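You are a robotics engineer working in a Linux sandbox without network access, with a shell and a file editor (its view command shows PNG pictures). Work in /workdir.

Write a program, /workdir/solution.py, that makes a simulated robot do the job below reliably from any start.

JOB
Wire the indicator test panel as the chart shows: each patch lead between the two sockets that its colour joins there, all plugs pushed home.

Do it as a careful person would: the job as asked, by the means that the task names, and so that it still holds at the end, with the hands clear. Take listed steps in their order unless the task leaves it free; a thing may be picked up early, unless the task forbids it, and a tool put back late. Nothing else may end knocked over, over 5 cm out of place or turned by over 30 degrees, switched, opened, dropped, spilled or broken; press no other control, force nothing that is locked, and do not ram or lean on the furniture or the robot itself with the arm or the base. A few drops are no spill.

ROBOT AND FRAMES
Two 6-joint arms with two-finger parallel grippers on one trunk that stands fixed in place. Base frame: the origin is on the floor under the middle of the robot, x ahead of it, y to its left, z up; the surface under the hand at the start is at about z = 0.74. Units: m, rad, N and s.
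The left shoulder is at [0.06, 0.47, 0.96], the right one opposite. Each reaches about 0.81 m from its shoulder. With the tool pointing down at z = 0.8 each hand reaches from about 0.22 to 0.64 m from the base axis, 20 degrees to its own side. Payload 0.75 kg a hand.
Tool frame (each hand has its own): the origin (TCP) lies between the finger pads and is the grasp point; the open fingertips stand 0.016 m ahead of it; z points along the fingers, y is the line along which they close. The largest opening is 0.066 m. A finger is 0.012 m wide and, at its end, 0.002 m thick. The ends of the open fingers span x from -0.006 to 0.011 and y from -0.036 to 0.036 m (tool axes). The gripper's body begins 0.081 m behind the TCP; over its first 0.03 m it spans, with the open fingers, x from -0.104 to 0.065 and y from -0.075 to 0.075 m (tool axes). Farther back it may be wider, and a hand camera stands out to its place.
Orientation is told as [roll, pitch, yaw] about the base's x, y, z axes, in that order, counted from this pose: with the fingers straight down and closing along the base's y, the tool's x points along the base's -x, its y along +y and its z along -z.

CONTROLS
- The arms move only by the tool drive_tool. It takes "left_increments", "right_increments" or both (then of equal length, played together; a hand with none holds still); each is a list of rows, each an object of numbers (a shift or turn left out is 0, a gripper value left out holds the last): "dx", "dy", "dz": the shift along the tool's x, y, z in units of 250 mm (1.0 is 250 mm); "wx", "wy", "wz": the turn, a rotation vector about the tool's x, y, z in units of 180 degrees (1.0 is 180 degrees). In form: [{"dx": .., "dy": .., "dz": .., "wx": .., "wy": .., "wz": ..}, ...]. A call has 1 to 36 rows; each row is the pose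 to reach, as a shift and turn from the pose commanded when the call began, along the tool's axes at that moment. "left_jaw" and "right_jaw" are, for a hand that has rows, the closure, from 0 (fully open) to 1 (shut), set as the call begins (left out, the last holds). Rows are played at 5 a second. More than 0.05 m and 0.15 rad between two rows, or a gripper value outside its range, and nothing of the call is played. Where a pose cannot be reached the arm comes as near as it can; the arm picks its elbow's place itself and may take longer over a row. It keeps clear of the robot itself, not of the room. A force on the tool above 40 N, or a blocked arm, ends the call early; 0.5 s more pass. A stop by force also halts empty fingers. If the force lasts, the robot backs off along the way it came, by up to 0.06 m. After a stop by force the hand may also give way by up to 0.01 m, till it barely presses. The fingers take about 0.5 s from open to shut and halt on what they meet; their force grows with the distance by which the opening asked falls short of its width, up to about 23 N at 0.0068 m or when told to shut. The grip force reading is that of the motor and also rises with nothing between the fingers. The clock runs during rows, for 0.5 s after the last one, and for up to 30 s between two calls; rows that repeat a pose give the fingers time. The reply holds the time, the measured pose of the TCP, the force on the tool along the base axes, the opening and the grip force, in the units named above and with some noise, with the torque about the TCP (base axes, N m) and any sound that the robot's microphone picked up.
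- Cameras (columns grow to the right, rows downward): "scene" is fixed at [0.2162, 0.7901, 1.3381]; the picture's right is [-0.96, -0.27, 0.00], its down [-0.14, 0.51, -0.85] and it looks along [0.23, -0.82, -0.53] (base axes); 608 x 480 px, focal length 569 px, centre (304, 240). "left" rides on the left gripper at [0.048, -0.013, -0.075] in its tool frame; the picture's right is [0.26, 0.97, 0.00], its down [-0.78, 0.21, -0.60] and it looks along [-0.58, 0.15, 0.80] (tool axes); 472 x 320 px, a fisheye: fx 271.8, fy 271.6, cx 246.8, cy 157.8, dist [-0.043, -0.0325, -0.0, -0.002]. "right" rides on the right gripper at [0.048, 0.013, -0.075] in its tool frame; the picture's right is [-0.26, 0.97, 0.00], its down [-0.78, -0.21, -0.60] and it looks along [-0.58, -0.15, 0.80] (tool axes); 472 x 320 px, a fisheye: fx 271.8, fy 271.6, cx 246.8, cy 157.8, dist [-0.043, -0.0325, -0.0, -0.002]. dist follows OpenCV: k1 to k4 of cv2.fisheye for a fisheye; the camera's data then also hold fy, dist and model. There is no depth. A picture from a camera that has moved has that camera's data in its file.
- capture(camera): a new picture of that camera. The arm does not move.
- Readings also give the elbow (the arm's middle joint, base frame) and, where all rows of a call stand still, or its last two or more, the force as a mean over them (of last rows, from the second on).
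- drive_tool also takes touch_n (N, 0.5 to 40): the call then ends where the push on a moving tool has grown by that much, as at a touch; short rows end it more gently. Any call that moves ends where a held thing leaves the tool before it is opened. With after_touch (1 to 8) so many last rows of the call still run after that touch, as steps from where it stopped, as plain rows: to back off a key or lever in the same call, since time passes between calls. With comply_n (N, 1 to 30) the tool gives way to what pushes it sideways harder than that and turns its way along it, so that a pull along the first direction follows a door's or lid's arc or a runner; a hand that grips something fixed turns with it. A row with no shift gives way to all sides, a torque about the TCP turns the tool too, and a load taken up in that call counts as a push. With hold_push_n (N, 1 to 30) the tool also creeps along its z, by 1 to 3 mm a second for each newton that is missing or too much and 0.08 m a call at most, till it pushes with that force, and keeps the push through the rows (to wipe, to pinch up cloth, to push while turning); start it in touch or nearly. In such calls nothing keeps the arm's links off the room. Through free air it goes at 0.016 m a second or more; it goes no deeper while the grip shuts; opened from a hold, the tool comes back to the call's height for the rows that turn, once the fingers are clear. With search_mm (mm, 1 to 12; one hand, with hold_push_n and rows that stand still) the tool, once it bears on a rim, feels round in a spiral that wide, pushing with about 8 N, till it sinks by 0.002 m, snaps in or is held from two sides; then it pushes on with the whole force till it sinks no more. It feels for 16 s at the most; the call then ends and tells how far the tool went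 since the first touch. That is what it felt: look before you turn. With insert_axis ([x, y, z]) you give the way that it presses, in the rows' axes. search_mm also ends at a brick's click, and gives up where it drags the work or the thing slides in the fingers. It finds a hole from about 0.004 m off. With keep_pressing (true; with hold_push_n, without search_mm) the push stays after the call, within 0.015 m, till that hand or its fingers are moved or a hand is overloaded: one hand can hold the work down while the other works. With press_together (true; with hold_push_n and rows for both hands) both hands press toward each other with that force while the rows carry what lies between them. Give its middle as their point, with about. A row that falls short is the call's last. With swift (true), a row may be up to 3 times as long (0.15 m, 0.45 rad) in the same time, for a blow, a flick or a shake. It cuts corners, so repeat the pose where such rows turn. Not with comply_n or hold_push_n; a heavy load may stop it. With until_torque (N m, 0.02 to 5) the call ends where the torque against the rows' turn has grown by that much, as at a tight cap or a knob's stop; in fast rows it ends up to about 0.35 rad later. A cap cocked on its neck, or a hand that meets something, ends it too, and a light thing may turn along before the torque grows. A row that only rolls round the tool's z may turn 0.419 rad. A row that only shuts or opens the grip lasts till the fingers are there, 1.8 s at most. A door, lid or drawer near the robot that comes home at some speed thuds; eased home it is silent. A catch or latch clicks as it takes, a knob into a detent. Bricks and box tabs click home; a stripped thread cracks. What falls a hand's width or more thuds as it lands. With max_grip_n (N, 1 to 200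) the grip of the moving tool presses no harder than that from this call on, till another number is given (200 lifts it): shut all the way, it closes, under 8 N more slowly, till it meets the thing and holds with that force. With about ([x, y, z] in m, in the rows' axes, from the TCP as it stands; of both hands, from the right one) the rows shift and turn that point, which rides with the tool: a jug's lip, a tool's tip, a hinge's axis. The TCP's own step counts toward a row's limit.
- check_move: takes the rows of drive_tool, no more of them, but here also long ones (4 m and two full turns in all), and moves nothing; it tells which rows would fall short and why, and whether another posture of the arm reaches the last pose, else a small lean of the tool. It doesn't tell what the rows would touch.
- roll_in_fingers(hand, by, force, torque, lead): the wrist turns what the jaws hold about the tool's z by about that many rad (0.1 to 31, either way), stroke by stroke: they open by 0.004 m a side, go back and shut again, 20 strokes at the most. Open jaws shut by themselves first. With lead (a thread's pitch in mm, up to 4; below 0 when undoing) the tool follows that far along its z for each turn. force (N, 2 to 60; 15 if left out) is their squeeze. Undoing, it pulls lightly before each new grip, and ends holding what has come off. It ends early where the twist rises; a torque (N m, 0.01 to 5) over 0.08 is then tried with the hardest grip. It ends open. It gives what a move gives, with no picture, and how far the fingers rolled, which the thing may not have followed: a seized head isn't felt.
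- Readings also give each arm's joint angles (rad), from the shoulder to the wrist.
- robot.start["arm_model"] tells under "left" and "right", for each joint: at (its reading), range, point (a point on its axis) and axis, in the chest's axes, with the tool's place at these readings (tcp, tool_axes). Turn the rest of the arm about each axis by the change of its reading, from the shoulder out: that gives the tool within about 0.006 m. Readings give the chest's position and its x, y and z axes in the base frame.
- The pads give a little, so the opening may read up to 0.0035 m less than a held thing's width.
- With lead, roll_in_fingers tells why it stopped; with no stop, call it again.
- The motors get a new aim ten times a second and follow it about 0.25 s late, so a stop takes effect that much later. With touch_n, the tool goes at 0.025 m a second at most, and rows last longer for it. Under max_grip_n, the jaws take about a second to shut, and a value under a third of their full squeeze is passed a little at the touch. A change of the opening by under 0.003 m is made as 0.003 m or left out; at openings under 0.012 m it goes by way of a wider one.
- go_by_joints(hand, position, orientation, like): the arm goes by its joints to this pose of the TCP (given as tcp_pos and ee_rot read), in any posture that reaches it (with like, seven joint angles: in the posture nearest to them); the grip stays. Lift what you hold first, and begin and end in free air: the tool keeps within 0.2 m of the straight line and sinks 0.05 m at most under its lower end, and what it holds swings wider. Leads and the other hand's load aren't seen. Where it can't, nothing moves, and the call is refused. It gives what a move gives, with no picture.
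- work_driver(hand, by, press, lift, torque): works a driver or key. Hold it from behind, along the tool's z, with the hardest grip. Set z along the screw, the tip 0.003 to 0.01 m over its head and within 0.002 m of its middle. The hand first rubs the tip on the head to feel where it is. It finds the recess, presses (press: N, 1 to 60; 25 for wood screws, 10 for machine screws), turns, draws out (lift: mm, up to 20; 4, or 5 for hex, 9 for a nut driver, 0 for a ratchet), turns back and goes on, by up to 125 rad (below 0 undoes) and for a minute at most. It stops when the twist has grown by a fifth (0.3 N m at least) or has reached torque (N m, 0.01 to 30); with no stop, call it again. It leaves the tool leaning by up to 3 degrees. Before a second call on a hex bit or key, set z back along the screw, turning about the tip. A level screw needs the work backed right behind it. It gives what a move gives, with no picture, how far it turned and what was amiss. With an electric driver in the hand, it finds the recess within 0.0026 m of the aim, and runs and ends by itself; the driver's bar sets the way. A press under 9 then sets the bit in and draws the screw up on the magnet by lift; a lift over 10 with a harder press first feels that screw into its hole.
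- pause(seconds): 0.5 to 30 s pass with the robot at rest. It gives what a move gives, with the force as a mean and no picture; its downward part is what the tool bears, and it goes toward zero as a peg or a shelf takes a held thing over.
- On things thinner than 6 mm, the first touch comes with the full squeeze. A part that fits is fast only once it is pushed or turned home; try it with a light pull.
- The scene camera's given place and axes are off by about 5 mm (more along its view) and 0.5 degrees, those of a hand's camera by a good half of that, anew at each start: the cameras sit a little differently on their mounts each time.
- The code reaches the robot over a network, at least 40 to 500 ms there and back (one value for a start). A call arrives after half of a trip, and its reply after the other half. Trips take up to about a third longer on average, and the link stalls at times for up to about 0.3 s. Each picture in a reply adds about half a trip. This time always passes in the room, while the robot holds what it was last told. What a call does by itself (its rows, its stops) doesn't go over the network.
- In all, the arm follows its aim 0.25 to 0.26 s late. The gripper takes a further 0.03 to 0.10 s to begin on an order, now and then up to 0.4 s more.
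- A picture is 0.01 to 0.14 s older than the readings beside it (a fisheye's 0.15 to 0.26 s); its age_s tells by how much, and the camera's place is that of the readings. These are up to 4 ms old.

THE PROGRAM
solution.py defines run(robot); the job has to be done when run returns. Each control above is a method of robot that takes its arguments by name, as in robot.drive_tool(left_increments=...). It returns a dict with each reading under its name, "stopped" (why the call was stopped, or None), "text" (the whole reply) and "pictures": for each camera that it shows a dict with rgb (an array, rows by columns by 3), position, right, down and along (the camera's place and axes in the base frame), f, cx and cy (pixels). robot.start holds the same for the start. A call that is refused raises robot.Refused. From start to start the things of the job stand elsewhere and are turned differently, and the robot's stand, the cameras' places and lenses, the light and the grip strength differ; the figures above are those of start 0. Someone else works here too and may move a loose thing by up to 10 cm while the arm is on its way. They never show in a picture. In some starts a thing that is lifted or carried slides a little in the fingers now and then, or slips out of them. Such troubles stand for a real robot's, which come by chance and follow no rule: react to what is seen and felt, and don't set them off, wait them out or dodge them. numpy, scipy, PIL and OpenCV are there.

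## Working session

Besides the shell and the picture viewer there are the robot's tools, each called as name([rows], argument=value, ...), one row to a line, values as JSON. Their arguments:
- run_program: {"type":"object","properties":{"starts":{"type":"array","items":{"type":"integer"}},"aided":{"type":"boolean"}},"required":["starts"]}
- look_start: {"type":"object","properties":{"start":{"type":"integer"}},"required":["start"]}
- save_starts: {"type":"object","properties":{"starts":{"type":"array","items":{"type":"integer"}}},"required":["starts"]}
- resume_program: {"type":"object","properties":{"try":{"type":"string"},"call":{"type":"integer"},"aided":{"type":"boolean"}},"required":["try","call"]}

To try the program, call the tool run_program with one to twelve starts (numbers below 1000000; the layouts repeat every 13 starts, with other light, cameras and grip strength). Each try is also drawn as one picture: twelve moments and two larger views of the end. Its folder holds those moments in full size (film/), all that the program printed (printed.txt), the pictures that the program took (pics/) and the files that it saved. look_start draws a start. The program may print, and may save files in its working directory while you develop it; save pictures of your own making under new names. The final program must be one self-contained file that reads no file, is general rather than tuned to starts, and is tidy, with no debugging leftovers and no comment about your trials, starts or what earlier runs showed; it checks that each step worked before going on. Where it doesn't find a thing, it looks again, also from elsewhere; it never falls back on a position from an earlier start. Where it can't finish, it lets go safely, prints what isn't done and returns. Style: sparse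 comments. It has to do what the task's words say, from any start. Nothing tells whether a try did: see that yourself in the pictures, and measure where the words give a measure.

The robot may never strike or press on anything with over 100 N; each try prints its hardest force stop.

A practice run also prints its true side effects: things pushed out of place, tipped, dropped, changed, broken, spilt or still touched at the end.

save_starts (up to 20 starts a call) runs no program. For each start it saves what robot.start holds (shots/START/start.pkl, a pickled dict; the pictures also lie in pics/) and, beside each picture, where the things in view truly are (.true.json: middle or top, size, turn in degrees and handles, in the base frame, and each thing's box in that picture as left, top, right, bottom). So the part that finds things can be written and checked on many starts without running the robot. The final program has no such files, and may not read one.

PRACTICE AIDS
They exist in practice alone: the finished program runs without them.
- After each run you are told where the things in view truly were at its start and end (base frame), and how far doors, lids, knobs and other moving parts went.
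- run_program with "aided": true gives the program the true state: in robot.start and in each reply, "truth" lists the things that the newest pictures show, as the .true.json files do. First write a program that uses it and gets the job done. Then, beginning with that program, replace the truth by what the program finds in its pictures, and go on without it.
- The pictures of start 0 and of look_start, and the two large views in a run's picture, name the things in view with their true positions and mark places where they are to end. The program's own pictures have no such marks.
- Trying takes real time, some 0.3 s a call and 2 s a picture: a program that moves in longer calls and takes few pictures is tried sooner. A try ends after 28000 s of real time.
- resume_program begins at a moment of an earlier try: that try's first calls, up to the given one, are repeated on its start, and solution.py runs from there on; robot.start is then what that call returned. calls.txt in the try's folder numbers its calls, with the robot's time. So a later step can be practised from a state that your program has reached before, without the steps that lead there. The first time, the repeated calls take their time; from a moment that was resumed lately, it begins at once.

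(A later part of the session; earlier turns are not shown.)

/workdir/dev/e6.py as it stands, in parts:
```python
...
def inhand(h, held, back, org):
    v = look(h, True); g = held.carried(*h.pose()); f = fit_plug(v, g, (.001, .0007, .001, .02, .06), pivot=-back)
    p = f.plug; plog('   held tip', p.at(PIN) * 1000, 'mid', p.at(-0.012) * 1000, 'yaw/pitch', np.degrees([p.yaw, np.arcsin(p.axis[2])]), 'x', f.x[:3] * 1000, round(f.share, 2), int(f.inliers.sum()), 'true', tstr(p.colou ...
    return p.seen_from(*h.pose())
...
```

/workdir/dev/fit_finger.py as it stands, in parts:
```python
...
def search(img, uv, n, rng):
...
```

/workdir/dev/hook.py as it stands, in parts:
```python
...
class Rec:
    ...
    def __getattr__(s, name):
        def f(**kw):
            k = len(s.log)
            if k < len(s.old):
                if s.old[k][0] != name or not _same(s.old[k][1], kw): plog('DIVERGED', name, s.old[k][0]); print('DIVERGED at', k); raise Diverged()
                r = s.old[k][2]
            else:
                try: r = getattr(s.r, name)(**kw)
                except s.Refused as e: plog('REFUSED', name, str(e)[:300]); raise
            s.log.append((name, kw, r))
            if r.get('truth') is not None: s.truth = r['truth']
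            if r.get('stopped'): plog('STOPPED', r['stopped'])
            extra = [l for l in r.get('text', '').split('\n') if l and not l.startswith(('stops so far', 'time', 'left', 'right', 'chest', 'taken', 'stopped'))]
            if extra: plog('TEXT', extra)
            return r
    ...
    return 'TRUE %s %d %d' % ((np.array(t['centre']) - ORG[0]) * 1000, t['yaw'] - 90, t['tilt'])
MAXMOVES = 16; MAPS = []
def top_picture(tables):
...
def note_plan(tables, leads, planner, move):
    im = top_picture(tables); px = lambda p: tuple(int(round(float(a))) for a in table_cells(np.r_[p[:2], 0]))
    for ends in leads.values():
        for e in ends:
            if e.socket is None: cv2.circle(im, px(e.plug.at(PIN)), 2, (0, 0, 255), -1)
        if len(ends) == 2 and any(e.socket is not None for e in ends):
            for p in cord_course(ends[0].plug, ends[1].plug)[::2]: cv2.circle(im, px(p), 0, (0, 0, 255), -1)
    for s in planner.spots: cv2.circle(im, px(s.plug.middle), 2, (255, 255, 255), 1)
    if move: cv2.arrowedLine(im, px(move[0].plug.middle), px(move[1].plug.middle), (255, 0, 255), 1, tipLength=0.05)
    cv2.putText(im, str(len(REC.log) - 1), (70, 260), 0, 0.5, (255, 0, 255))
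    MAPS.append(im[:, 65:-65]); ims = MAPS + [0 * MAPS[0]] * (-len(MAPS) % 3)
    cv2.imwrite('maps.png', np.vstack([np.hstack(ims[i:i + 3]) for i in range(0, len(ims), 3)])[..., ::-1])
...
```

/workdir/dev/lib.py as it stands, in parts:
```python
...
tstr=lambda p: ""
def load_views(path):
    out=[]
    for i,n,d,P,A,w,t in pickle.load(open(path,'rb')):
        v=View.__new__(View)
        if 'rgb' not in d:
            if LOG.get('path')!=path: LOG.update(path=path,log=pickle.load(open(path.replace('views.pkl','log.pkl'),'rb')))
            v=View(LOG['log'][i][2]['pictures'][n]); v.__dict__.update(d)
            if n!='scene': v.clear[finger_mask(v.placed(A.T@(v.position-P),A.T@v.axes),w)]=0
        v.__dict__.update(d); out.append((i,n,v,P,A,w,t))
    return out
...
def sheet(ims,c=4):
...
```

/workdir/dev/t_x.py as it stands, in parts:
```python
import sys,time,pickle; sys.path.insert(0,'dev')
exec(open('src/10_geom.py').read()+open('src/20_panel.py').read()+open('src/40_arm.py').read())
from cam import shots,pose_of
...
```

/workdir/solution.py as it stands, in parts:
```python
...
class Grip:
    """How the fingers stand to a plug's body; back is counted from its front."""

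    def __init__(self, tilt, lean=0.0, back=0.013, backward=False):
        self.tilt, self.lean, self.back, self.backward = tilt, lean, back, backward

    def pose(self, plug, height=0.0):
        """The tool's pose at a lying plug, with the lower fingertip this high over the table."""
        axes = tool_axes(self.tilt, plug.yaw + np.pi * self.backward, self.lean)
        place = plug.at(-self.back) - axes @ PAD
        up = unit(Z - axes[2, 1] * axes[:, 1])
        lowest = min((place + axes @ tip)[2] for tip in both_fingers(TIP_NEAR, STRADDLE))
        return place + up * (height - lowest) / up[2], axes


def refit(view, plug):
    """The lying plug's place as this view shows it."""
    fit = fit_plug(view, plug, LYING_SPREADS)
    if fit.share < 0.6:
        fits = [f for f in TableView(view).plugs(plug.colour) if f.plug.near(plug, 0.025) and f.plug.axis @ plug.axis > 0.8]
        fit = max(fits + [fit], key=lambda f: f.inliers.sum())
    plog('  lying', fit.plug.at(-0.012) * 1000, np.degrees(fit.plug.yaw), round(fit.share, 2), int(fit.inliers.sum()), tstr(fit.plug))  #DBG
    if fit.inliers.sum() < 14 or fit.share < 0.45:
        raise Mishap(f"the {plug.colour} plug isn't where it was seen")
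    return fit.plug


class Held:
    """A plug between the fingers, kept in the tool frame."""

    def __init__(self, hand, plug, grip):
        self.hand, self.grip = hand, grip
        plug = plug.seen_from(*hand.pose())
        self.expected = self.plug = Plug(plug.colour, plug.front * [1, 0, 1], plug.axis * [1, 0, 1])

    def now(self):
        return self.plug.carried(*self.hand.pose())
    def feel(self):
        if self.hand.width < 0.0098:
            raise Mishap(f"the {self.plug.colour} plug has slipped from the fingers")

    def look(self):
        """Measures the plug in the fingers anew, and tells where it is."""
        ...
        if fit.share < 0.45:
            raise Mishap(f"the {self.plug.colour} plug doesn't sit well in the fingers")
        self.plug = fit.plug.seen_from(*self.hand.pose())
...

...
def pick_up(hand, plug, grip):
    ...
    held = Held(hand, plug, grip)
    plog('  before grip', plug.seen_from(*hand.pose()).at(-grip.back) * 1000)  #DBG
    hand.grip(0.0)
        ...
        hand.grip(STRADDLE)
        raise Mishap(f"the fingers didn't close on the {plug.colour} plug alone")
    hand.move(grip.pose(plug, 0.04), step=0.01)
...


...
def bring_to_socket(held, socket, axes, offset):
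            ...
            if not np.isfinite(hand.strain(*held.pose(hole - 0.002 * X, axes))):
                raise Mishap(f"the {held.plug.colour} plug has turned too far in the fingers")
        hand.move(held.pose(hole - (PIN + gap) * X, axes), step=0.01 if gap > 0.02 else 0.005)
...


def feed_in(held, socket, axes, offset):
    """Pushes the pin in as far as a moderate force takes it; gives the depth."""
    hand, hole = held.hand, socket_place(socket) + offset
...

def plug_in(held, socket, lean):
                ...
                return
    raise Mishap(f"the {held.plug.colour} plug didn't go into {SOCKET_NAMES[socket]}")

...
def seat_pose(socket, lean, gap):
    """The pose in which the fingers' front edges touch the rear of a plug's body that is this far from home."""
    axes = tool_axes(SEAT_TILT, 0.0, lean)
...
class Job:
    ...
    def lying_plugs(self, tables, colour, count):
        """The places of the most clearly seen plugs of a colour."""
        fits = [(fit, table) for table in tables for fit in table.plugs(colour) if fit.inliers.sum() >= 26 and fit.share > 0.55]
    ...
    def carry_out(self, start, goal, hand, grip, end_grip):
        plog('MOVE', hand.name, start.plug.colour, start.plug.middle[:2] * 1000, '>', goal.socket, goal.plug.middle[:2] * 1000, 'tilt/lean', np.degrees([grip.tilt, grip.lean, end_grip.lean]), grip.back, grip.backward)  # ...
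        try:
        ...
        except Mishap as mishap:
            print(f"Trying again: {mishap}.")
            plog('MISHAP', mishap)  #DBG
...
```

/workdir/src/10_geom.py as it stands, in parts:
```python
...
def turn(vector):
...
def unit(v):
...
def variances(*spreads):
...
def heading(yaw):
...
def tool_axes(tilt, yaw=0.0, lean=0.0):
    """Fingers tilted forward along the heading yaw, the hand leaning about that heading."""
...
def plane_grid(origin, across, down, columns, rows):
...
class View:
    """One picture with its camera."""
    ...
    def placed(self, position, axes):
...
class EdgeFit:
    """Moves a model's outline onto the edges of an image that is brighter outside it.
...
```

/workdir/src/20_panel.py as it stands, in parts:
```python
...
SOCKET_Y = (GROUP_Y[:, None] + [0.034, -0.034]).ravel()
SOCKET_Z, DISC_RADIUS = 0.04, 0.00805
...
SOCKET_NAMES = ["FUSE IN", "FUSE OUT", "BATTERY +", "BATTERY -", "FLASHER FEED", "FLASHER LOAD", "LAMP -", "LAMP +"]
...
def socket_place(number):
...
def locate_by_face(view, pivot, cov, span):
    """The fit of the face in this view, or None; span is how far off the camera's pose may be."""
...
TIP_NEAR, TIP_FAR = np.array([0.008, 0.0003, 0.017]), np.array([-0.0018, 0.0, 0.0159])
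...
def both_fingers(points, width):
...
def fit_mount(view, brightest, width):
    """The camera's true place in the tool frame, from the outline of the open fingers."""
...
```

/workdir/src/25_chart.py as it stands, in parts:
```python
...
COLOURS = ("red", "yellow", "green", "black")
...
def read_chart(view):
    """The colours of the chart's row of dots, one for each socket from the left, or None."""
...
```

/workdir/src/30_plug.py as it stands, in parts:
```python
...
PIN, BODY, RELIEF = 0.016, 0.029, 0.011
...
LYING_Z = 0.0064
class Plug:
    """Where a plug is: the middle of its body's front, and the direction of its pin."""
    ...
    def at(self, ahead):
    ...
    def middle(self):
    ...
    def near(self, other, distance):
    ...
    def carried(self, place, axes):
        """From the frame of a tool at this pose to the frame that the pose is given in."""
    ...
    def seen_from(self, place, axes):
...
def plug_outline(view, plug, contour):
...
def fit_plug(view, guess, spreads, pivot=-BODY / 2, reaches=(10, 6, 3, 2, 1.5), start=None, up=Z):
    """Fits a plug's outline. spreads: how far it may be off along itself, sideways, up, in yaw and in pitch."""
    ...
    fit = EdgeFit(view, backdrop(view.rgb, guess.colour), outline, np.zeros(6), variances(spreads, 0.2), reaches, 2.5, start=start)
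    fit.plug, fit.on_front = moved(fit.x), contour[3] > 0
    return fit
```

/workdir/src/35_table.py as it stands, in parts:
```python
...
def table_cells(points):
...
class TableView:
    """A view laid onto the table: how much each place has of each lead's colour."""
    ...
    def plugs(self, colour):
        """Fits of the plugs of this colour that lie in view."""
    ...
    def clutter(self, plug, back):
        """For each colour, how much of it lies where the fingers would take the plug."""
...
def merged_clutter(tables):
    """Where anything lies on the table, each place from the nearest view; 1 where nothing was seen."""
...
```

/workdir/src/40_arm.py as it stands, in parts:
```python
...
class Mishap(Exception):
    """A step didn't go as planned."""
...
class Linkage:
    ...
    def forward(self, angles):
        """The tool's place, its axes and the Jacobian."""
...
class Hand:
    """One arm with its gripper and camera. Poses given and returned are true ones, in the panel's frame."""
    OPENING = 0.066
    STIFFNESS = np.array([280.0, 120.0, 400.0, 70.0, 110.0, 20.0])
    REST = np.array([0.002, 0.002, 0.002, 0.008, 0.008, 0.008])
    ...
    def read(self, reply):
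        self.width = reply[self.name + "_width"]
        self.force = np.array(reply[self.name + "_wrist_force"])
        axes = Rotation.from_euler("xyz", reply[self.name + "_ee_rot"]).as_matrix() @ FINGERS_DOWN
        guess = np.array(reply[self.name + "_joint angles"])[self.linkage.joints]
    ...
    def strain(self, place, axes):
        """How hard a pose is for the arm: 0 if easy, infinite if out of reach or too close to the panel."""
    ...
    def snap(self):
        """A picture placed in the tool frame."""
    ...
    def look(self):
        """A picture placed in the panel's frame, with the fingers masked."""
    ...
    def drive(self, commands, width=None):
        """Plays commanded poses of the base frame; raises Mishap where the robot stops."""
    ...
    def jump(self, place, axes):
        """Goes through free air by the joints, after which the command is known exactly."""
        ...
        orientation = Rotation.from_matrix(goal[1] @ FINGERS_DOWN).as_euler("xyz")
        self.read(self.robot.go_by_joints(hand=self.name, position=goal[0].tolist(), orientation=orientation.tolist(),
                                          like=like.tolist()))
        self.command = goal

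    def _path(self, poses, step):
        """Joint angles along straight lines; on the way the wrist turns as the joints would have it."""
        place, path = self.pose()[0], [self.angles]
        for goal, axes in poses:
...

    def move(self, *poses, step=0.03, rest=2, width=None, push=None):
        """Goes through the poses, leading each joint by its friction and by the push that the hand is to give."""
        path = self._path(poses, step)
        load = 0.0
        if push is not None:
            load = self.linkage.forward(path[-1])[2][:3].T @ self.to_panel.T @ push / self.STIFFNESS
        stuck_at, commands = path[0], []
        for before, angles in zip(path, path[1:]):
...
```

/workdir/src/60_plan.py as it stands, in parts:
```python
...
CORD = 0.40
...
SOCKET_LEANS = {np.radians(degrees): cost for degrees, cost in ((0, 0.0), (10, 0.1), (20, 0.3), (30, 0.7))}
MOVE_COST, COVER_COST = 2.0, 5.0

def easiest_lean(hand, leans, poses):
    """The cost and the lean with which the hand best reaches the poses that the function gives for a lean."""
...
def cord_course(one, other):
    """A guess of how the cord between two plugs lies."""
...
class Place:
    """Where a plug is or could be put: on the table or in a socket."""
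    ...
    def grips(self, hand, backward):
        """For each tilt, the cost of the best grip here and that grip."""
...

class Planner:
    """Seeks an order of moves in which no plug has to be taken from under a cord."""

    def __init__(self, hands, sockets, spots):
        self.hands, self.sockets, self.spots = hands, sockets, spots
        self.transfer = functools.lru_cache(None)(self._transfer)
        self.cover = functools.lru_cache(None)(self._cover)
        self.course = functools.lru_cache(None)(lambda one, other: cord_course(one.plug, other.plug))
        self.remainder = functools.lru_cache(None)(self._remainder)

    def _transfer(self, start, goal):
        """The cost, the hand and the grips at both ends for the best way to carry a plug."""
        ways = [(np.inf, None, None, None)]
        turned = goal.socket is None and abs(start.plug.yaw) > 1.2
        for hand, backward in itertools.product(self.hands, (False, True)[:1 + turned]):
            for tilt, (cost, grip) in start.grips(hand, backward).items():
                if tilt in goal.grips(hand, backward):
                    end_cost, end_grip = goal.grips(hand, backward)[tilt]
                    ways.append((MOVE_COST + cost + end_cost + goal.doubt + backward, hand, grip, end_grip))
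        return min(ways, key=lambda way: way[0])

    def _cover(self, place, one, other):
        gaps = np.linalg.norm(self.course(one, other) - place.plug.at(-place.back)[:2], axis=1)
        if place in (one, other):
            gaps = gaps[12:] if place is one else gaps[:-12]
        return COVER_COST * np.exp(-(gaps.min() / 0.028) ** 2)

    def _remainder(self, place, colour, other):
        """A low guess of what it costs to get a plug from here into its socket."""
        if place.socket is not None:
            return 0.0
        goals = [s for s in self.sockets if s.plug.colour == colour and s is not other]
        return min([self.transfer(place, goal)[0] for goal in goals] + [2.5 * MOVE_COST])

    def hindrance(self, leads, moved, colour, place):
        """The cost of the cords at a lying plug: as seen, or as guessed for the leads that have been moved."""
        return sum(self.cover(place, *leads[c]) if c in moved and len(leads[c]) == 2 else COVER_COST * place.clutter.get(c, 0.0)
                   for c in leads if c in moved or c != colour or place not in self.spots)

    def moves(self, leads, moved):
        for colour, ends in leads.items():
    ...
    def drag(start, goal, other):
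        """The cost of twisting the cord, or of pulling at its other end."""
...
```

```bash
cd /workdir; cp -r src /workdir/dev/src_011; python3 - <<'E'
p='src/30_plug.py'; s=open(p).read()
s=s.replace("""    fit.plug, fit.on_front = moved(fit.x), contour[3] > 0
    return fit
""","""    fit.plug, fit.moved = moved(fit.x), moved
    return fit


def best_fit(fits):
    return max(fits, key=lambda fit: fit.inliers.sum() - 0.1 * fit.surprise ** 2)


def fit_pin(view, body):
    \"\"\"The fitted plug, pitched so that the tip of its grey pin is where it shows against the wood; or None.\"\"\"
    red, _, blue = np.moveaxis(view.rgb.astype(np.float32) + 10, -1, 0)
    contour = np.array([(PIN - 0.0005, 0.0017, angle, 1) for angle in np.linspace(-0.9, 0.9, 7)]).T
    fit = EdgeFit(view, 100 * (red - blue) / (red + blue), lambda x: plug_outline(view, body.moved(x), contour),
                  body.x, 4 * body.cov, (6, 3, 2, 1.5), 1.5)
    plog('  pin', int(fit.inliers.sum()), round(fit.surprise, 1), np.degrees(fit.x[4] - body.x[4]))  #DBG
    return body.moved(fit.x) if fit.inliers.sum() >= 5 and fit.surprise < 2.2 else None
""")
open(p,'w').write(s)

p='src/40_arm.py'; s=open(p).read()
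s=s.replace("STIFFNESS = np.array([280.0, 120.0, 400.0, 70.0, 110.0, 20.0])","STIFFNESS = np.array([230.0, 130.0, 350.0, 65.0, 90.0, 20.0])")
s=s.replace("""        self.force = np.array(reply[self.name + "_wrist_force"])
""","""        self.heard = str(reply.get("heard"))
        self.force = np.array(reply[self.name + "_wrist_force"])  #DBG
""")
s=s.replace("""        load = 0.0
        if push is not None:
            load = self.linkage.forward(path[-1])[2][:3].T @ self.to_panel.T @ push / self.STIFFNESS
""","""        load = 0.0 if push is None else self._load(path[-1], push)
""")
s=s.replace("""    def move(self, *poses""","""    def _load(self, angles, push):
        \"\"\"By how much the soft joints have to be led for the tool to give a push.\"\"\"
        return self.linkage.forward(angles)[2][:3].T @ self.to_panel.T @ push / self.STIFFNESS

    def rock(self, pose, force, sway):
        \"\"\"Pushes toward the panel while swaying sideways, which frees a pin from a rim or from jamming.\"\"\"
        angles = self._path([pose], 1.0)[-1]
        t = np.arange(20)
        sway = sway * np.minimum(1, np.minimum(t + 1, t[::-1]) / 3)
        pushes = force * X + np.outer(sway * np.sin(t * 2 * np.pi / 6.5), Y) + np.outer(1.2 * sway * np.sin(t * 2 * np.pi / 10), Z)
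        lag = self.friction.lag(0.5 * self.directions)
        self.drive([self.linkage.forward(angles + self._load(angles, push) - lag)[:2] for push in pushes])

    def move(self, *poses""")
s=s.replace("""        self.read(self.robot.go_by_joints(hand=self.name, position=goal[0].tolist(), orientation=orientation.tolist(),
                                          like=like.tolist()))
        self.command = goal
""","""        try:
            self.read(self.robot.go_by_joints(hand=self.name, position=goal[0].tolist(), orientation=orientation.tolist(),
                                              like=like.tolist()))
            self.command = goal
        except self.robot.Refused:
            self.move((place, axes))
""")
open(p,'w').write(s)
E
cat > src/50_work.py <<'E'


# ---------------------------------------------------------------- taking and placing one plug

PAD = np.array([0.003, 0.0, 0.011])
STRADDLE, WIDE = 0.022, 0.036
CARRY_Z, CORD_THICKNESS = 0.062, 0.004


class Grip:
    """How the fingers stand to a plug's body; back is counted from its front."""

    def __init__(self, tilt, lean=0.0, back=0.013, backward=False):
        self.tilt, self.lean, self.back, self.backward = tilt, lean, back, backward

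    def pose(self, plug, height=0.0):
        """The tool's pose at a lying plug, with the lower fingertip this high over the table."""
        axes = tool_axes(self.tilt, plug.yaw + np.pi * self.backward, self.lean)
        place = plug.at(-self.back) - axes @ PAD
        up = unit(Z - axes[2, 1] * axes[:, 1])
        lowest = min((place + axes @ tip)[2] for tip in both_fingers(TIP_NEAR, STRADDLE))
        return place + up * (height - lowest) / up[2], axes


def refit(view, plug):
    """The lying plug's place as this view shows it."""
    plug = Plug(plug.colour, [*plug.front[:2], LYING_Z], heading(plug.yaw))
    fit = fit_plug(view, plug, (0.004, 0.004, 0.0005, 0.06, 0.01))
    if fit.share < 0.85:
        propped = [fit_plug(view, plug, (0.004, 0.004, 0.0008, 0.08, 0.12), 0.0, start=[0, 0, 0, 0, pitch, 0]) for pitch in (0, -0.17)]
        fit = best_fit([fit] + propped)
    if fit.share < 0.6:
        fit = best_fit([fit] + [f for f in TableView(view).plugs(plug.colour) if f.plug.near(plug, 0.025) and f.plug.axis @ plug.axis > 0.8])
    plog('  lying', fit.plug.at(-0.012) * 1000, np.degrees([fit.plug.yaw, fit.plug.axis[2]]), round(fit.share, 2), int(fit.inliers.sum()), tstr(fit.plug))  #DBG
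    if fit.inliers.sum() < 14 or fit.share < 0.45:
        raise Mishap(f"the {plug.colour} plug isn't where it was seen")
    return fit.plug


class Held:
    """A plug between the fingers, kept in the tool frame."""

    def __init__(self, hand, plug, grip):
        self.hand, self.grip = hand, grip
        plug = plug.seen_from(*hand.pose())
        self.measured = self.plug = Plug(plug.colour, plug.front * [1, 0, 1], plug.axis * [1, 0, 1])

    def now(self):
        return self.plug.carried(*self.hand.pose())

    def pose(self, front, axes):
        return front - axes @ self.plug.front, axes

    def is_held(self):
        return 0.0098 < self.hand.width < 0.0135

    def feel(self):
        if not self.is_held():
            raise Mishap(f"the {self.plug.colour} plug has slipped from the fingers")

    def _fit(self, view, spreads, start=None):
        place, axes = self.hand.pose()
        return fit_plug(view, self.measured.carried(place, axes), spreads, -self.grip.back, start=start, up=-axes[:, 2])

    def _unmoved(self, view):
        fit = self._fit(view, (0.0007, 0.0007, 0.0007, 0.02, 0.015))
        if fit.share > 0.5 and fit.surprise < 4:
            self.plug = fit.plug.seen_from(*self.hand.pose())
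        p = fit.plug; plog('  held tip', p.at(PIN) * 1000, 'mid', p.at(-0.012) * 1000, 'yp', np.degrees([p.yaw, np.arcsin(p.axis[2])]), 'x', fit.x[:3] * 1000, round(fit.share, 2), int(fit.inliers.sum()), round(fit.surprise, 1), tstr(p))  #DBG
        return fit.share > 0.5 and fit.surprise < 4 and fit.share

    def unmoved(self):
        """Looks whether the plug still sits as it was measured."""
        self.feel()
        return self._unmoved(self.hand.look())

    def measure(self):
        """Finds how the plug sits in the fingers; done over the table, against which its pin shows."""
        self.feel()
        view = self.hand.look()
        share = self._unmoved(view)
        aheads = (0,) if share > 0.8 else (0, -0.004, 0.004, -0.008, 0.008)
        body = best_fit([self._fit(view, (0.004, 0.0007, 0.002, 0.03, 0.2), [ahead, 0, 0, 0, pitch, 0])
                         for ahead in aheads for pitch in (0, -0.25, 0.25)])
        if body.share < 0.55:
            raise Mishap(f"the {self.plug.colour} plug doesn't sit well in the fingers")
        plug = fit_pin(view, body)
        if plug or share < 0.8 or abs(body.x[4]) > 0.06:
            self.measured = self.plug = (plug or body.plug).seen_from(*self.hand.pose())
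        p = self.now(); plog('  measured', p.at(PIN) * 1000, 'yp', np.degrees([p.yaw, np.arcsin(p.axis[2])]), 'x', body.x[:3] * 1000, np.degrees(body.x[4]), round(body.share, 2), plug is not None)  #DBG


def pick_up(hand, plug, grip, shallow):
    """Takes a lying plug; a shallow grip keeps the fingertips above a cord that lies beside it."""
    hand.move(grip.pose(plug, 0.1), grip.pose(plug, 0.055), width=WIDE)
    for height in (0.028, 0.016):
        plug = refit(hand.look(), plug)
        hand.move(grip.pose(plug, height), step=0.01)
    plug = refit(hand.look(), plug)
    hand.move(grip.pose(plug, CORD_THICKNESS * shallow), step=0.006, width=STRADDLE)
    if not shallow:
        hand.move(grip.pose(plug, -0.001), push=-2.0 * Z)
    plug = refit(hand.look(), plug)
    held = Held(hand, plug, grip)
    plog('  before grip', plug.seen_from(*hand.pose()).at(-grip.back) * 1000)  #DBG
    hand.grip(0.0)
    plog('  grip', hand.width)  #DBG
    if not 0.0102 < hand.width < 0.0124:
        raise Mishap(f"the fingers didn't close on the {plug.colour} plug alone")
    hand.move(grip.pose(plug, 0.02), step=0.006)
    held.measure()
    hand.move(grip.pose(plug, CARRY_Z - 0.01), step=0.012, rest=0)
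    return held


def put_down(held, spot, grip):
    hand = held.hand
    hand.move(grip.pose(spot, CARRY_Z - 0.01), step=0.02, rest=1)
    hand.move(grip.pose(spot, 0.02), step=0.015)
    held.unmoved()
    hand.move(grip.pose(spot, 0.0), step=0.006)
    hand.grip(STRADDLE)


# ---------------------------------------------------------------- plugging in

AIM_OFFSETS = 0.001 * np.array([[0, 0, 0.4], [0, 0, 0.4], [0, 0, 1.6], [0, 0, -0.8], [0, 0, 2.8]])


def bring_to_socket(held, hole, axes):
    """Brings the pin's tip in front of the hole, always moving toward it; gives the tool's axes, or None if that failed."""
    hand = held.hand
    for gap in (0.035, 0.018, 0.009, 0.004, 0.002):
        if gap > 0.01:
            axes = turn(np.cross(axes @ held.plug.axis, X)) @ axes
            if not np.isfinite(hand.strain(*held.pose(hole - 0.004 * X, axes))):
                raise Mishap(f"the {held.plug.colour} plug has turned too far in the fingers")
        hand.move(held.pose(hole - (PIN + gap) * X, axes), step=0.01 if gap > 0.02 else 0.005)
        if not held.unmoved():
            return None
    return axes if np.linalg.norm((held.now().at(PIN) - hole)[1:]) < 0.002 else None


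def feed_in(held, hole, axes):
    """Pushes the pin in as far as a moderate force takes it; gives the depth."""
    hand = held.hand
    force, trim, depth, sways = 0.0, np.zeros(3), held.now().at(PIN)[0], [2.5, 3.5, 4.5]
    for _ in range(20):
        pose = held.pose(hole + trim + (depth + 0.0025 - PIN) * X, axes)
        if depth < 0.0025 and force > 5 and sways:
            hand.rock(pose, 3.0, sways.pop(0))
            force = 5.0
        else:
            hand.move(pose, push=force * X)
        held.feel()
        tip = held.now().at(PIN)
        force += 2.5 * (tip[0] - depth < 0.001)
        depth = tip[0]
        trim = np.clip(trim + 0.5 * (hole - tip) * [0, 1, 1], -0.0015, 0.0015)
        plog('  feed', force, len(sways), 'depth', depth * 1000, 'off', (tip - hole)[1:] * 1000, tstr(held.now()))  #DBG
        if depth > 0.0095 or force > (13 if depth > 0.0025 else 10):
            break
    hand.move(hand.pose(), push=0 * X)
    held.unmoved()
    return held.now().at(PIN)[0]


def plug_in(held, socket, lean):
    """Sets the plug into the socket and lets go of it."""
    hand, axes = held.hand, tool_axes(held.grip.tilt, 0.0, lean)
    lane = socket_place(socket) - 0.09 * X
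    hand.move(held.pose(lane + (CARRY_Z - SOCKET_Z) * Z, axes), step=0.02, rest=0)
    for offset in AIM_OFFSETS:
        hand.move(held.pose(lane, axes), step=0.01)
        held.measure()
        hole = socket_place(socket) + offset
        aligned = bring_to_socket(held, hole, axes)
        if aligned is not None and feed_in(held, hole, aligned) > 0.0055:
            hand.grip(STRADDLE)
            return
        place, present = hand.pose()
        hand.move((place - 0.02 * X, present), step=0.006, rest=0)
    raise Mishap(f"the {held.plug.colour} plug didn't go into {SOCKET_NAMES[socket]}")


def gap_at_socket(view, colour, socket):
    """How far a plug of this colour stands out of the socket; None if there is none."""
    guess = Plug(colour, socket_place(socket) - 0.003 * X, X)
    fit = best_fit([fit_plug(view, guess, (0.005, 0.0004, 0.0004, 0.02, 0.02), 0.0, (5, 3, 2, 1.5), [ahead, 0, 0, 0, 0, 0])
                    for ahead in (0.003, -0.001, -0.006)])
    p = fit.plug; plog('  socket', socket, 'gap', -p.front[0] * 1000, (p.front - socket_place(socket))[1:] * 1000, np.degrees([p.yaw, np.arcsin(p.axis[2])]), round(fit.share, 2), int(fit.inliers.sum()), tstr(p))  #DBG
    return -fit.plug.front[0] if fit.share > 0.6 and fit.inliers.sum() >= 22 else None


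SEAT_TILT, SEAT_WIDTH, HOME_GAP = np.radians(20), 0.0065, 0.001
SHOULDER_TOUCH = np.array([-0.003, 0.0, 0.0115])


def seat_pose(socket, lean, gap, above=0.0):
    """The pose in which the fingers' front edges touch the rear of a plug's body that is this far from home."""
    axes = tool_axes(SEAT_TILT, 0.0, lean)
    return socket_place(socket) - (BODY + gap) * X - axes @ SHOULDER_TOUCH + above * unit(Z - axes[2, 1] * axes[:, 1]), axes


def press_home(hand, socket, lean, gap, force):
    """Straddles the plug's neck and pushes on its body's rear, ever harder from this force on; gives the last force."""
    hand.move(seat_pose(socket, lean, gap + 0.012), step=0.01, width=STRADDLE)
    for behind in (0.007, 0.004):
        hand.look()
        hand.move(seat_pose(socket, lean, gap + behind), step=0.005)
    hand.look()
    hand.grip(SEAT_WIDTH)
    home, axes = seat_pose(socket, lean, 0.0)
    hand.move(seat_pose(socket, lean, gap), step=0.003, push=4.0 * X)
    trim, left = np.zeros(3), (home - hand.pose()[0])[0]
    for force in np.arange(force, 33, 3):
        hand.rock((home + trim - (left - 0.002) * X, axes), force, 3.5)
        miss = home - hand.pose()[0]
        plog('  press', force, 'miss', miss * 1000, 'F', hand.force, hand.width, tstr(Plug('', socket_place(socket), X)))  #DBG
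        if "snap" in hand.heard or miss[0] < 0.0005 or (left - miss[0] > 0.002 and miss[0] < 0.0035):
            break
        left = miss[0]
        trim = np.clip(trim + 0.5 * miss * [0, 1, 1], -0.002, 0.002)
    hand.move(hand.pose(), push=0 * X)
    hand.grip(STRADDLE)
    return force
E
python3 - <<'E'
p='/workdir/src/60_plan.py'; s=open(p).read()
s=s.replace("MOVE_COST, COVER_COST = 2.0, 5.0","MOVE_COST, COVER_COST, CLUTTER_COST, TWIST_COST = 2.0, 1.8, 4.0, 12.0")
a=s.index("class Planner:"); 
s=s[:a]+'''class Planner:
    """Seeks an order of moves that twists no cord and takes few plugs from under one."""

    def __init__(self, hands, sockets, spots, relays):
        self.hands, self.sockets, self.spots, self.relays = hands, sockets, spots, relays
        self.transfer = functools.lru_cache(None)(self._transfer)
        self.cover = functools.lru_cache(None)(self._cover)
        self.course = functools.lru_cache(None)(lambda one, other: cord_course(one.plug, other.plug))
        self.drag = functools.lru_cache(None)(self._drag)
        self.crowds = functools.lru_cache(None)(lambda one, other: other.socket is None and one.plug.near(other.plug, 0.035))

    def _transfer(self, start, goal):
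        """The cost, the hand and the grips at both ends for the best way to carry a plug."""
        ways = [(np.inf, None, None, None)]
        turned = goal.socket is None and abs(start.plug.yaw) > 1.2
        for hand, backward in itertools.product(self.hands, (False, True)[:1 + turned]):
            for tilt, (cost, grip) in start.grips(hand, backward).items():
                if tilt in goal.grips(hand, backward):
                    end_cost, end_grip = goal.grips(hand, backward)[tilt]
                    ways.append((MOVE_COST + cost + end_cost + goal.doubt + backward, hand, grip, end_grip))
        return min(ways, key=lambda way: way[0])

    def _cover(self, place, one, other):
        gaps = np.linalg.norm(self.course(one, other) - place.plug.at(-place.back)[:2], axis=1)
        return 0.0 if place in (one, other) else COVER_COST * np.exp(-(gaps.min() / 0.025) ** 2)

    @staticmethod
    def _drag(start, goal, other):
        """The cost of twisting the cord, or of pulling at its other end."""
        if other is None:
            return TWIST_COST
        span = np.linalg.norm(goal.plug.at(-BODY - RELIEF) - other.plug.at(-BODY - RELIEF))
        before, after = (place.plug.middle[1] - other.plug.middle[1] for place in (start, goal))
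        twist = TWIST_COST * np.clip(0.5 - after * np.sign(before) / 0.05, 0, 1)
        if other.socket is not None:
            return np.inf if span > 0.86 * CORD else twist
        return twist + 25 * max(0.0, span - 0.65 * CORD)

    def socket_for(self, colour, place, other):
        """The left plug of a lead goes into its left socket."""
        free = [s for s in self.sockets if s.plug.colour == colour and s is not other]
        divide = np.mean([p.plug.middle[1] for p in ([other] if other else free)])
        return free[0 if place.plug.middle[1] > divide else -1]

    def hindrance(self, leads, moved, place):
        """The cost of the cords at a lying plug: as seen, or as guessed for the leads that have been moved."""
        return sum(self.cover(place, *ends) if c in moved and len(ends) == 2 else CLUTTER_COST * place.clutter.get(c, 0.0)
                   for c, ends in leads.items())

    @staticmethod
    def loose_ends(leads):
        return [(colour, index, place, ends[index - 1] if len(ends) == 2 else None)
                for colour, ends in leads.items() for index, place in enumerate(ends) if place.socket is None]

    def moves(self, leads, moved):
        spots = [s for s in self.spots if not any(self.crowds(s, p) for ends in leads.values() for p in ends)]
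        for colour, index, start, other in self.loose_ends(leads):
            taking = self.hindrance(leads, moved, start) + start.doubt
            for goal in [self.socket_for(colour, start, other)] + spots:
                cost = taking + self.transfer(start, goal)[0] + self.drag(start, goal, other)
                if goal.socket is None:
                    cost += sum(0.7 + 2 * goal.plug.near(spot, 0.03) for c, spot in self.relays if c == colour)
                if np.isfinite(cost):
                    yield cost, colour, start, goal, {**leads, colour: leads[colour][:index] + (goal,) + leads[colour][index + 1:]}

    def outlook(self, leads, moved):
        """A low guess of what it costs to get the loose plugs into their sockets."""
        return sum(min(self.transfer(place, self.socket_for(colour, place, other))[0], 2.5 * MOVE_COST)
                   + 0.7 * self.hindrance(leads, moved, place) for colour, _, place, other in self.loose_ends(leads))

    def first_move(self, leads):
        """The start and the goal of the first move of the best order found, or None."""
        beam, best = [(0.0, leads, frozenset(), ())], (100 * len(self.loose_ends(leads)), ())
        for _ in range(14):
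            options = {}
            for so_far, state, moved, steps in beam:
                for cost, colour, start, goal, after in self.moves(state, moved):
                    key = tuple(after.values())
                    if key not in options or so_far + cost < options[key][0]:
                        options[key] = (so_far + cost, after, moved | {colour}, steps + ((start, goal),))
            rated = sorted(((option[0] + self.outlook(*option[1:3]), option) for option in options.values()), key=lambda r: r[0])[:40]
            for rating, (_, state, _, steps) in rated:
                best = min(best, (rating + 100 * len(self.loose_ends(state)), steps), key=lambda b: b[0])
            beam = [option for rating, option in rated if rating < best[0]]
        plog('PLAN', best[0], ' '.join('%s%s>%s' % ((s.plug.colour or '.')[0], (s.plug.middle[:2] * 100).round().astype(int), g.socket if g.socket is not None else (g.plug.middle[:2] * 100).round().astype(int)) for s, g in best[1]))  #DBG
        return best[1][0] if best[1] else None
'''
open(p,'w').write(s)
E
cat > src/70_job.py <<'E'


# ---------------------------------------------------------------- the job

TABLE_Z = 0.74
# Places over the table from which it is searched, each with the hand's tilt: the usual ones, and more for a close search.
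SURVEY = [(-0.19, y, 0.17, -8) for y in (0.27, 0.16, 0.05, -0.06, -0.17, -0.28)]
CLOSE_SURVEY = [(x, y, z, tilt) for y in (0.38, 0.3, 0.21, 0.11, 0.0, -0.11, -0.22, -0.31, -0.38)
                for x, z, tilt in ((-0.11, 0.13, -10), (-0.24, 0.15, -25))]
GRIP_BACKS = {0.009: 0.12, 0.013: 0.0, 0.017: 0.04, 0.021: 0.15}
MOST_MOVES = 30


class Job:
    def __init__(self, robot):
        self.robot = robot
        self.hands = [Hand(robot, name) for name in ("left", "right")]
        self.set_origin(np.array([0.53, 0.0, TABLE_Z]))
        self.sockets, self.spots = [], []
        self.gaps, self.forces = {}, {}
        self.failures, self.relays = [], []

    def set_origin(self, origin):
        self.origin = origin
        for hand in self.hands:
            hand.origin = origin
            hand.seen_at = hand.pose()

    def park(self, hand):
        hand.jump(np.array([0.27, 0.34 * hand.side, 0.9]) - self.origin, tool_axes(0.0))

    def look_from(self, hand, x, y, z, tilt):
        hand.move((np.array([x, y, z]), tool_axes(np.radians(tilt))), step=0.04, rest=2, width=hand.OPENING)
        return hand.look()

    def find_panel(self):
        for hand in self.hands:
            self.park(hand)
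        view = View(self.robot.capture(camera="scene")["pictures"]["scene"])
        view = view.placed(view.position - self.origin, view.axes)
        fit = locate_by_face(view, np.zeros(3), variances(0.1, 0.2, 0.01, 0.005, 0.005, 0.1), (0.09, 0.2, 0.02, 0))
        self.set_origin(self.origin - fit.x[:3] * [1, 1, 0])
        plog('origin', self.origin * 1000, int(fit.inliers.sum()), fit.share, np.degrees(fit.x[3:6]))  #DBG
        return view.placed(view.position + fit.x[:3], view.axes)

    def calibrate(self, hand):
        views = []
        for y, tilt in ((0.3, 10), (0.18, -12)):
            hand.move((np.array([-0.22, y * hand.side - self.origin[1], 0.2]), tool_axes(np.radians(tilt))), step=0.04, rest=1)
            views.append(hand.snap())
        position, share = fit_mount(views[0], np.max([view.rgb.mean(axis=2) for view in views], axis=0), hand.width)
        plog('mount', (position - hand.mount[0]) * 1000, share)  #DBG
        hand.mount = (position, hand.mount[1])
        y = 0.15 * hand.side - self.origin[1]
        self.look_from(hand, -0.22, y, 0.17, 15)
        self.look_from(hand, -0.14, y, 0.1, 15)
        self.park(hand)

    def survey(self, stations):
        tables = []
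        for hand in self.hands:
            own = [s for s in stations if (s[1] + self.origin[1]) * hand.side > 0
                   and np.isfinite(hand.strain(np.array(s[:3]), tool_axes(np.radians(s[3]))))]
            tables += [TableView(self.look_from(hand, *station)) for station in sorted(own, key=lambda s: -s[1] * hand.side)]
            self.park(hand)
        return tables

    def failures_at(self, plug):
        return [back for other, back in self.failures if other.colour == plug.colour and other.near(plug, 0.02)]

    def lying_plugs(self, tables, colour, count):
        """The places of the most clearly seen plugs of a colour."""
        fits = [(fit, table) for table in tables for fit in table.plugs(colour) if fit.inliers.sum() >= 30 and fit.share > 0.55]
        fits.sort(key=lambda f: 60 * np.linalg.norm(f[0].plug.middle - f[1].view.position) - f[0].inliers.sum())
        places = []
        for fit, table in fits:
            if len(places) < count and not any(fit.plug.near(place.plug, 0.016) for place in places):
                failed = self.failures_at(fit.plug)
                back = min(GRIP_BACKS, key=lambda b: GRIP_BACKS[b] + 0.2 * failed.count(b) + sum(table.clutter(fit.plug, b).values()))
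                places.append(Place(fit.plug, None, back, table.clutter(fit.plug, back), len(failed) + 2.0 * (fit.inliers.sum() < 41)))
                plog('seen', colour, fit.plug.at(-0.012)[:2] * 1000, round(np.degrees(fit.plug.yaw)), int(fit.inliers.sum()), back, {c[0]: round(v, 2) for c, v in places[-1].clutter.items() if v > 0.03}, tstr(fit.plug))  #DBG
        return places

    def leads(self, tables):
        """For each colour, where the lead's ends are."""
        leads = {}
        for colour in COLOURS:
            plugged = [s for s in self.sockets if s.plug.colour == colour and s.socket in self.gaps]
            leads[colour] = tuple(plugged + (self.lying_plugs(tables, colour, 2 - len(plugged)) if len(plugged) < 2 else []))
        return leads

    def free_spots(self, tables):
        """The clearest place to lay a plug in each strip of the table."""
        taken = cv2.blur(cv2.dilate(np.clip(2 * merged_clutter(tables) - 0.7, 0, 1), np.ones((35, 13))), (13, 13))
        grid = plane_grid(LYING_Z * Z, -Y, -X, np.arange(-0.27, 0.271, 0.005), np.arange(0.085, 0.221, 0.015)).reshape(-1, 3)
        x, y, _ = (grid + self.origin).T
        costs = CLUTTER_COST * cv2.remap(taken, table_cells(grid - 0.006 * X)[None], None, cv2.INTER_LINEAR)[0] + 6 * np.abs(x - 0.39)
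        strips = np.round(np.sign(y) * np.abs(y / 0.03) ** 0.75)
        best = [np.where(strips == strip, costs, np.inf).argmin() for strip in np.unique(strips)]
        return [Place(Plug(None, grid[index] + BODY / 2 * X, X), doubt=costs[index]) for index in best]

    def next_move(self, closely):
        tables = self.survey(SURVEY + CLOSE_SURVEY if closely else SURVEY)
        self.spots, leads = self.free_spots(tables), self.leads(tables)
        plog('spots', ' '.join('%s%.1f' % ((s.plug.middle[:2] * 100).round().astype(int), s.doubt) for s in self.spots))  #DBG
        planner = Planner(self.hands, self.sockets, self.spots, self.relays)
        move = planner.first_move(leads)
        note_plan(tables, leads, planner, move)  #DBG
        return move and move + planner.transfer(*move)[1:]

    def withdraw(self, hand):
        """Opens the fingers, takes them up and away from the panel, and parks the hand."""
        try:
            if hand.width < STRADDLE - 0.004:
                hand.grip(STRADDLE)
            place, axes = hand.pose()
            clear = place + 0.035 * unit(Z - axes[2, 1] * axes[:, 1]) - 0.006 * X * (place[0] > -0.04)
            hand.move((clear, axes), (np.array([min(clear[0], -0.07), clear[1], max(clear[2], 0.12)]), axes), step=0.015, rest=0)
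        except Mishap as mishap:
            print(f"While withdrawing, {mishap}.")
        self.park(hand)

    @staticmethod
    def seating(hand, socket):
        return easiest_lean(hand, SOCKET_LEANS, lambda lean: [seat_pose(socket, lean, gap) for gap in (0.0, 0.025)])

    def seat(self, hand, socket):
        """With the hand at the socket: sees whether its plug is in it, and presses it till it is seen to be home."""
        cost, lean = self.seating(hand, socket)
        for presses in range(4):
            gap = gap_at_socket(hand.look(), self.sockets[socket].plug.colour, socket)
            if gap is None:
                self.gaps.pop(socket, None)
                return
            self.gaps[socket] = gap
            if gap < HOME_GAP or presses == 3 or not np.isfinite(cost):
                return
            self.forces[socket] = min(press_home(hand, socket, lean, gap, self.forces.get(socket, 8)), 20)

    def inspect(self, sockets):
        """Goes from socket to socket, and seats the plugs that aren't home."""
        for hand in self.hands:
            own = [n for n in sockets if hand is min(self.hands, key=lambda h: self.seating(h, n)[0])]
            for socket in own:
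                lean = self.seating(hand, socket)[1]
                try:
                    hand.move(seat_pose(socket, lean, 0.03, 0.06), step=0.03, width=WIDE)
                    hand.look()
                    hand.move(seat_pose(socket, lean, 0.0, 0.03), step=0.015)
                    self.seat(hand, socket)
                    hand.move(seat_pose(socket, lean, 0.005, 0.04), step=0.015, rest=0)
                except Mishap as mishap:
                    print(f"Trying again: {mishap}.")
                    self.withdraw(hand)
            if own:
                self.withdraw(hand)

    def lay_aside(self, held):
        """Lays a plug that didn't go in on a clear spot nearby, from where it can be taken afresh."""
        hand, grip, plug = held.hand, held.grip, held.now()
        ways = [(spot.doubt + 12 * abs(spot.plug.front[1] - plug.front[1]) + cost, spot.plug, end_grip) for spot in self.spots
                for tilt, (cost, end_grip) in spot.grips(hand, grip.backward).items() if tilt == grip.tilt]
        place, axes = hand.pose()
        try:
            hand.move((place - max(0.0, plug.front[0] + 0.06) * X, axes), step=0.008, rest=0)
            if ways:
                put_down(held, *min(ways, key=lambda way: way[0])[1:])
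        except Mishap as mishap:
            print(f"While laying a plug aside, {mishap}.")

    def carry_out(self, start, goal, hand, grip, end_grip):
        plog('MOVE', hand.name, start.plug.colour, start.plug.middle[:2] * 1000, '>', goal.socket, goal.plug.middle[:2] * 1000, 'tilt/lean', np.degrees([grip.tilt, grip.lean, end_grip.lean]), grip.back, grip.backward)  #DBG
        held = None
        try:
            held = pick_up(hand, start.plug, grip, shallow=len(self.failures_at(start.plug)) % 2 == 1)
            if goal.socket is None:
                self.relays.append((start.plug.colour, goal.plug))
                put_down(held, goal.plug, Grip(grip.tilt, end_grip.lean, grip.back, grip.backward))
            else:
                plug_in(held, goal.socket, end_grip.lean)
                held = None
                self.seat(hand, goal.socket)
        except Mishap as mishap:
            print(f"Trying again: {mishap}.")
            plog('MISHAP', mishap)  #DBG
            self.failures.append((start.plug, grip.back))
            if held and held.is_held():
                self.lay_aside(held)
        self.withdraw(hand)
        if goal.socket is not None and goal.socket in self.undone():
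            self.inspect([goal.socket])

    def undone(self):
        return [n for n in range(len(SOCKET_Y)) if self.gaps.get(n, np.inf) >= HOME_GAP]

    def run(self):
        scene = self.find_panel()
        for hand in self.hands:
            self.calibrate(hand)
        self.sockets = [Place(Plug(colour, socket_place(n), X), n) for n, colour in enumerate(read_chart(scene))]
        stalls = 0
        for _ in range(MOST_MOVES):
            move = len(self.gaps) < len(self.sockets) and self.next_move(closely=stalls > 0)
            if move:
                stalls = 0
                self.carry_out(*move)
                continue
            self.inspect(range(len(self.sockets)))
            stalls += 1
            if not self.undone() or stalls == 3:
                break
        plog('END', self.undone(), {n: round(g * 1000, 1) for n, g in sorted(self.gaps.items())})  #DBG
        note_plan(self.survey(SURVEY), {}, None, None)  #DBG


def run(robot):
    Job(robot).run()
E
sed -i 's/    for s in planner.spots: cv2/    for s in planner.spots if planner else []: cv2/; s/^MAXMOVES = 16; MAPS/MOST_MOVES = 20; MAPS/' dev/hook.py
sed -i "s/if l and not l.startswith(('stops so far', 'time'/if l and not l.startswith(('stops so far', 'time'/" dev/hook.py
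cat > dev/s9.py <<'E'
exec(open('/workdir/dev/lib.py').read())
plog=lambda *a: print(*a) if a[0] in ('PLAN',) else None
for s in range(13,25):
    vs=load_views(f'runs/010_start{s}/views.pkl'); log=pickle.load(open(f'runs/010_start{s}/log.pkl','rb'))
    class R: start=log[0][2]
    j=Job(R); j.set_origin(vs[0][3]); t0=time.time()
    j.sockets=[Place(Plug(c,socket_place(n),X),n) for n,c in enumerate(read_chart(vs[0][2]))]
    tables=[TableView(vs[k][2]) for k in (2,3,4,8,9,10)]
    leads=j.leads(tables); t1=time.time()
    pl=Planner(j.hands,j.sockets,j.free_spots(tables),[]); m=pl.first_move(leads); print(s,(j.origin*100)[:2],[len(v) for v in leads.values()],round(t1-t0,1),round(time.time()-t1,1), sum(any(np.isfinite(h.strain(np.array(q[:3]),tool_axes(np.radians(q[3])))) and (q[1]+j.origin[1])*h.side>0 for h in j.hands) for q in SURVEY+CLOSE_SURVEY),[round(min(j.seating(h,n)[0] for h in j.hands),1) for n in range(8)])
E
python3 dev/s9.py
```

```text
PLAN 28.92932147532609 b[-15  14]>[-17  -7] r[-10   4]>0 r[-16  -2]>2 g[-14  -9]>7 g[-9 -6]>5 y[ -8 -17]>[-16   2] y[-11 -21]>4 .[-16   2]>1 b[-14  19]>3 .[-17  -7]>6
13 [54.9 11.2] [2, 2, 2, 2] 1.0 3.3 23 [0.2, 0.0, 0.0, 0.0, 0.0, 0.3, 0.0, 0.0]
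PLAN 26.943801354992875 y[-14 -14]>[-17   2] g[-8 -8]>5 b[-8 21]>[-17  -4] g[ -6 -13]>7 y[-13 -18]>4 .[-17   2]>1 b[-5 25]>3 r[-12   6]>0 r[-11   0]>2 .[-17  -4]>6
14 [56.   5.7] [2, 2, 2, 2] 1.0 3.1 22 [0.0, 0.0, 0.0, 0.0, 0.3, 0.1, 0.0, 0.0]
PLAN 128.72141394340377 b[-8 21]>[-19  -4] y[ -5 -23]>[-19 -10] y[ -5 -28]>[-16 -13] b[-8 26]>3 r[-13   7]>0 r[-13   2]>2 .[-19 -10]>1 .[-16 -13]>4 .[-19  -4]>6
15 [55. 11.] [2, 2, 1, 2] 1.0 3.1 23 [0.1, 0.0, 0.0, 0.0, 0.0, 0.3, 0.0, 0.0]
PLAN 25.9913679495487 b[-8 18]>[-17  -4] r[-11   4]>0 r[-12  -1]>2 g[-5 -9]>5 y[ -9 -20]>[-17   2] y[-10 -25]>4 .[-17   2]>1 g[ -5 -14]>7 b[-8 23]>3 .[-17  -4]>6
16 [56.1  5.2] [2, 2, 2, 2] 0.9 3.2 22 [0.0, 0.0, 0.0, 0.0, 0.3, 0.1, 0.0, 0.0]
PLAN 32.28102594870267 b[-13  19]>[-17  -3] g[-12  -6]>[-16  -9] .[-16  -9]>7 g[-11  -1]>5 b[-10  23]>3 .[-17  -3]>6 r[-11  11]>0 r[-13   6]>2 y[-11 -14]>[-16   3] y[-12 -19]>4 .[-16   3]>1
17 [54.9 11.3] [2, 2, 2, 2] 1.1 3.4 23 [0.2, 0.0, 0.0, 0.0, 0.0, 0.3, 0.0, 0.0]
PLAN 28.45727034985139 b[-5 14]>[-16  -5] r[-7  5]>0 r[-6  0]>[-17   2] .[-17   2]>2 y[ -7 -21]>[-17   2] g[ -7 -10]>5 b[-5 20]>3 .[-16  -5]>6 y[ -5 -26]>4 .[-17   2]>1 g[ -8 -15]>7
18 [55.9 -3.7] [2, 2, 2, 2] 0.9 3.2 23 [0.0, 0.0, 0.1, 0.4, 0.0, 0.0, 0.0, 0.0]
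PLAN 28.76031002619189 y[-14 -15]>[-16  -5] .[-16  -5]>[-16   5] g[-7 -8]>7 g[-7 -3]>5 b[-9 21]>[-16  -5] y[-12 -20]>4 .[-16   5]>1 b[-8 26]>3 .[-16  -5]>6 r[-9 10]>0 r[-8  5]>2
19 [55.1  5.3] [2, 2, 2, 2] 1.2 3.2 24 [0.0, 0.0, 0.0, 0.0, 0.3, 0.1, 0.0, 0.0]
PLAN 128.43336431463555 b[-13  18]>[-16  -6] b[-13  23]>3 r[-13  10]>0 .[-16  -6]>[-16 -16] y[-13 -19]>[-16  -6] r[-9  6]>2 y[-13 -24]>[-16 -11] .[-16  -6]>1 .[-16 -11]>4 .[-16 -16]>6
20 [55.1  5.2] [2, 2, 1, 2] 1.0 2.8 23 [0.0, 0.0, 0.0, 0.0, 0.3, 0.1, 0.0, 0.0]
PLAN 29.112535035869186 b[-13  14]>[-16 -10] r[-12   9]>0 r[-13   5]>2 b[-14  19]>3 y[ -8 -23]>[-20   0] .[-16 -10]>6 g[-11  -8]>7 g[-9 -3]>5 y[-10 -28]>4 .[-20   0]>1
21 [55.1  5. ] [2, 2, 2, 2] 0.9 2.9 23 [0.0, 0.0, 0.0, 0.0, 0.3, 0.1, 0.0, 0.0]
PLAN 24.96201706456812 r[-9  7]>0 r[-11   1]>2 y[ -8 -23]>[-16   2] g[-6 -9]>5 b[-9 15]>[-11  -3] b[-10  20]>3 .[-11  -3]>6 y[-11 -27]>4 .[-16   2]>1 g[ -7 -14]>7
22 [50.4 -5. ] [2, 2, 2, 2] 0.9 3.0 24 [0.0, 0.0, 0.0, 0.1, 0.0, 0.0, 0.0, 0.1]
PLAN 33.10151511097538 b[-17  16]>[-19  -7] r[-11   8]>0 r[-10   3]>2 g[-8 -9]>[-20 -22] g[-6 -4]>5 b[-14  21]>3 y[-13 -16]>[-16   9] y[-15 -21]>4 .[-16   9]>1 .[-20 -22]>7 .[-19  -7]>6
23 [54.2  6.2] [2, 2, 2, 2] 1.0 4.2 24 [0.1, 0.0, 0.0, 0.0, 0.1, 0.1, 0.0, 0.0]
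PLAN 125.37228744295649 b[-10  16]>[-16  -4] y[-14 -17]>[-16 -10] r[-9  9]>0 r[-8  4]>2 b[-10  21]>3 .[-16 -10]>[-16   5] .[-16  -4]>6 y[-12 -22]>4 .[-16   5]>1
24 [55.1  6.2] [2, 2, 1, 2] 0.8 2.8 23 [0.0, 0.0, 0.0, 0.0, 0.2, 0.1, 0.0, 0.0]
```

```bash
cd /workdir; cat > dev/u4.py <<'E'
exec(open('/workdir/dev/lib.py').read())
exec('def top_picture'+open('dev/hook.py').read().split('def top_picture')[1].split('def note_plan')[0])
ims=[]
for s in (15,20,24):
    vs=load_views(f'runs/010_start{s}/views.pkl')
    tables=[TableView(vs[k][2]) for k in (2,3,4,8,9,10)]
    print(s,[(i,(f.plug.middle[:2]*100).round(1),int(f.inliers.sum()),int(f.visible.sum())) for i,t in enumerate(tables) for f in t.plugs('green')])
    ims.append(cv2.resize(top_picture(tables)[:,130:-100],None,fx=1.25,fy=1.25))
sheet(ims,3)
E
python3 dev/u4.py
```

```text
15 [(0, array([-6.8, -5.9]), 55, 55), (2, array([-10.6, -10.1]), 15, 30), (4, array([-11.8,  -9.6]), 12, 40), (4, array([-9.7, -4.9]), 12, 37)]
20 [(0, array([-7. , -0.2]), 55, 55), (2, array([-10.1,  -4.6]), 19, 23)]
24 [(0, array([-10.8,  -0.3]), 55, 55), (0, array([-10. ,  -5.4]), 20, 20), (2, array([-12.2,  -0.6]), 19, 37), (2, array([-11.4,  -5.5]), 5, 24), (4, array([-11.5,  -0.3]), 30, 41)]
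```

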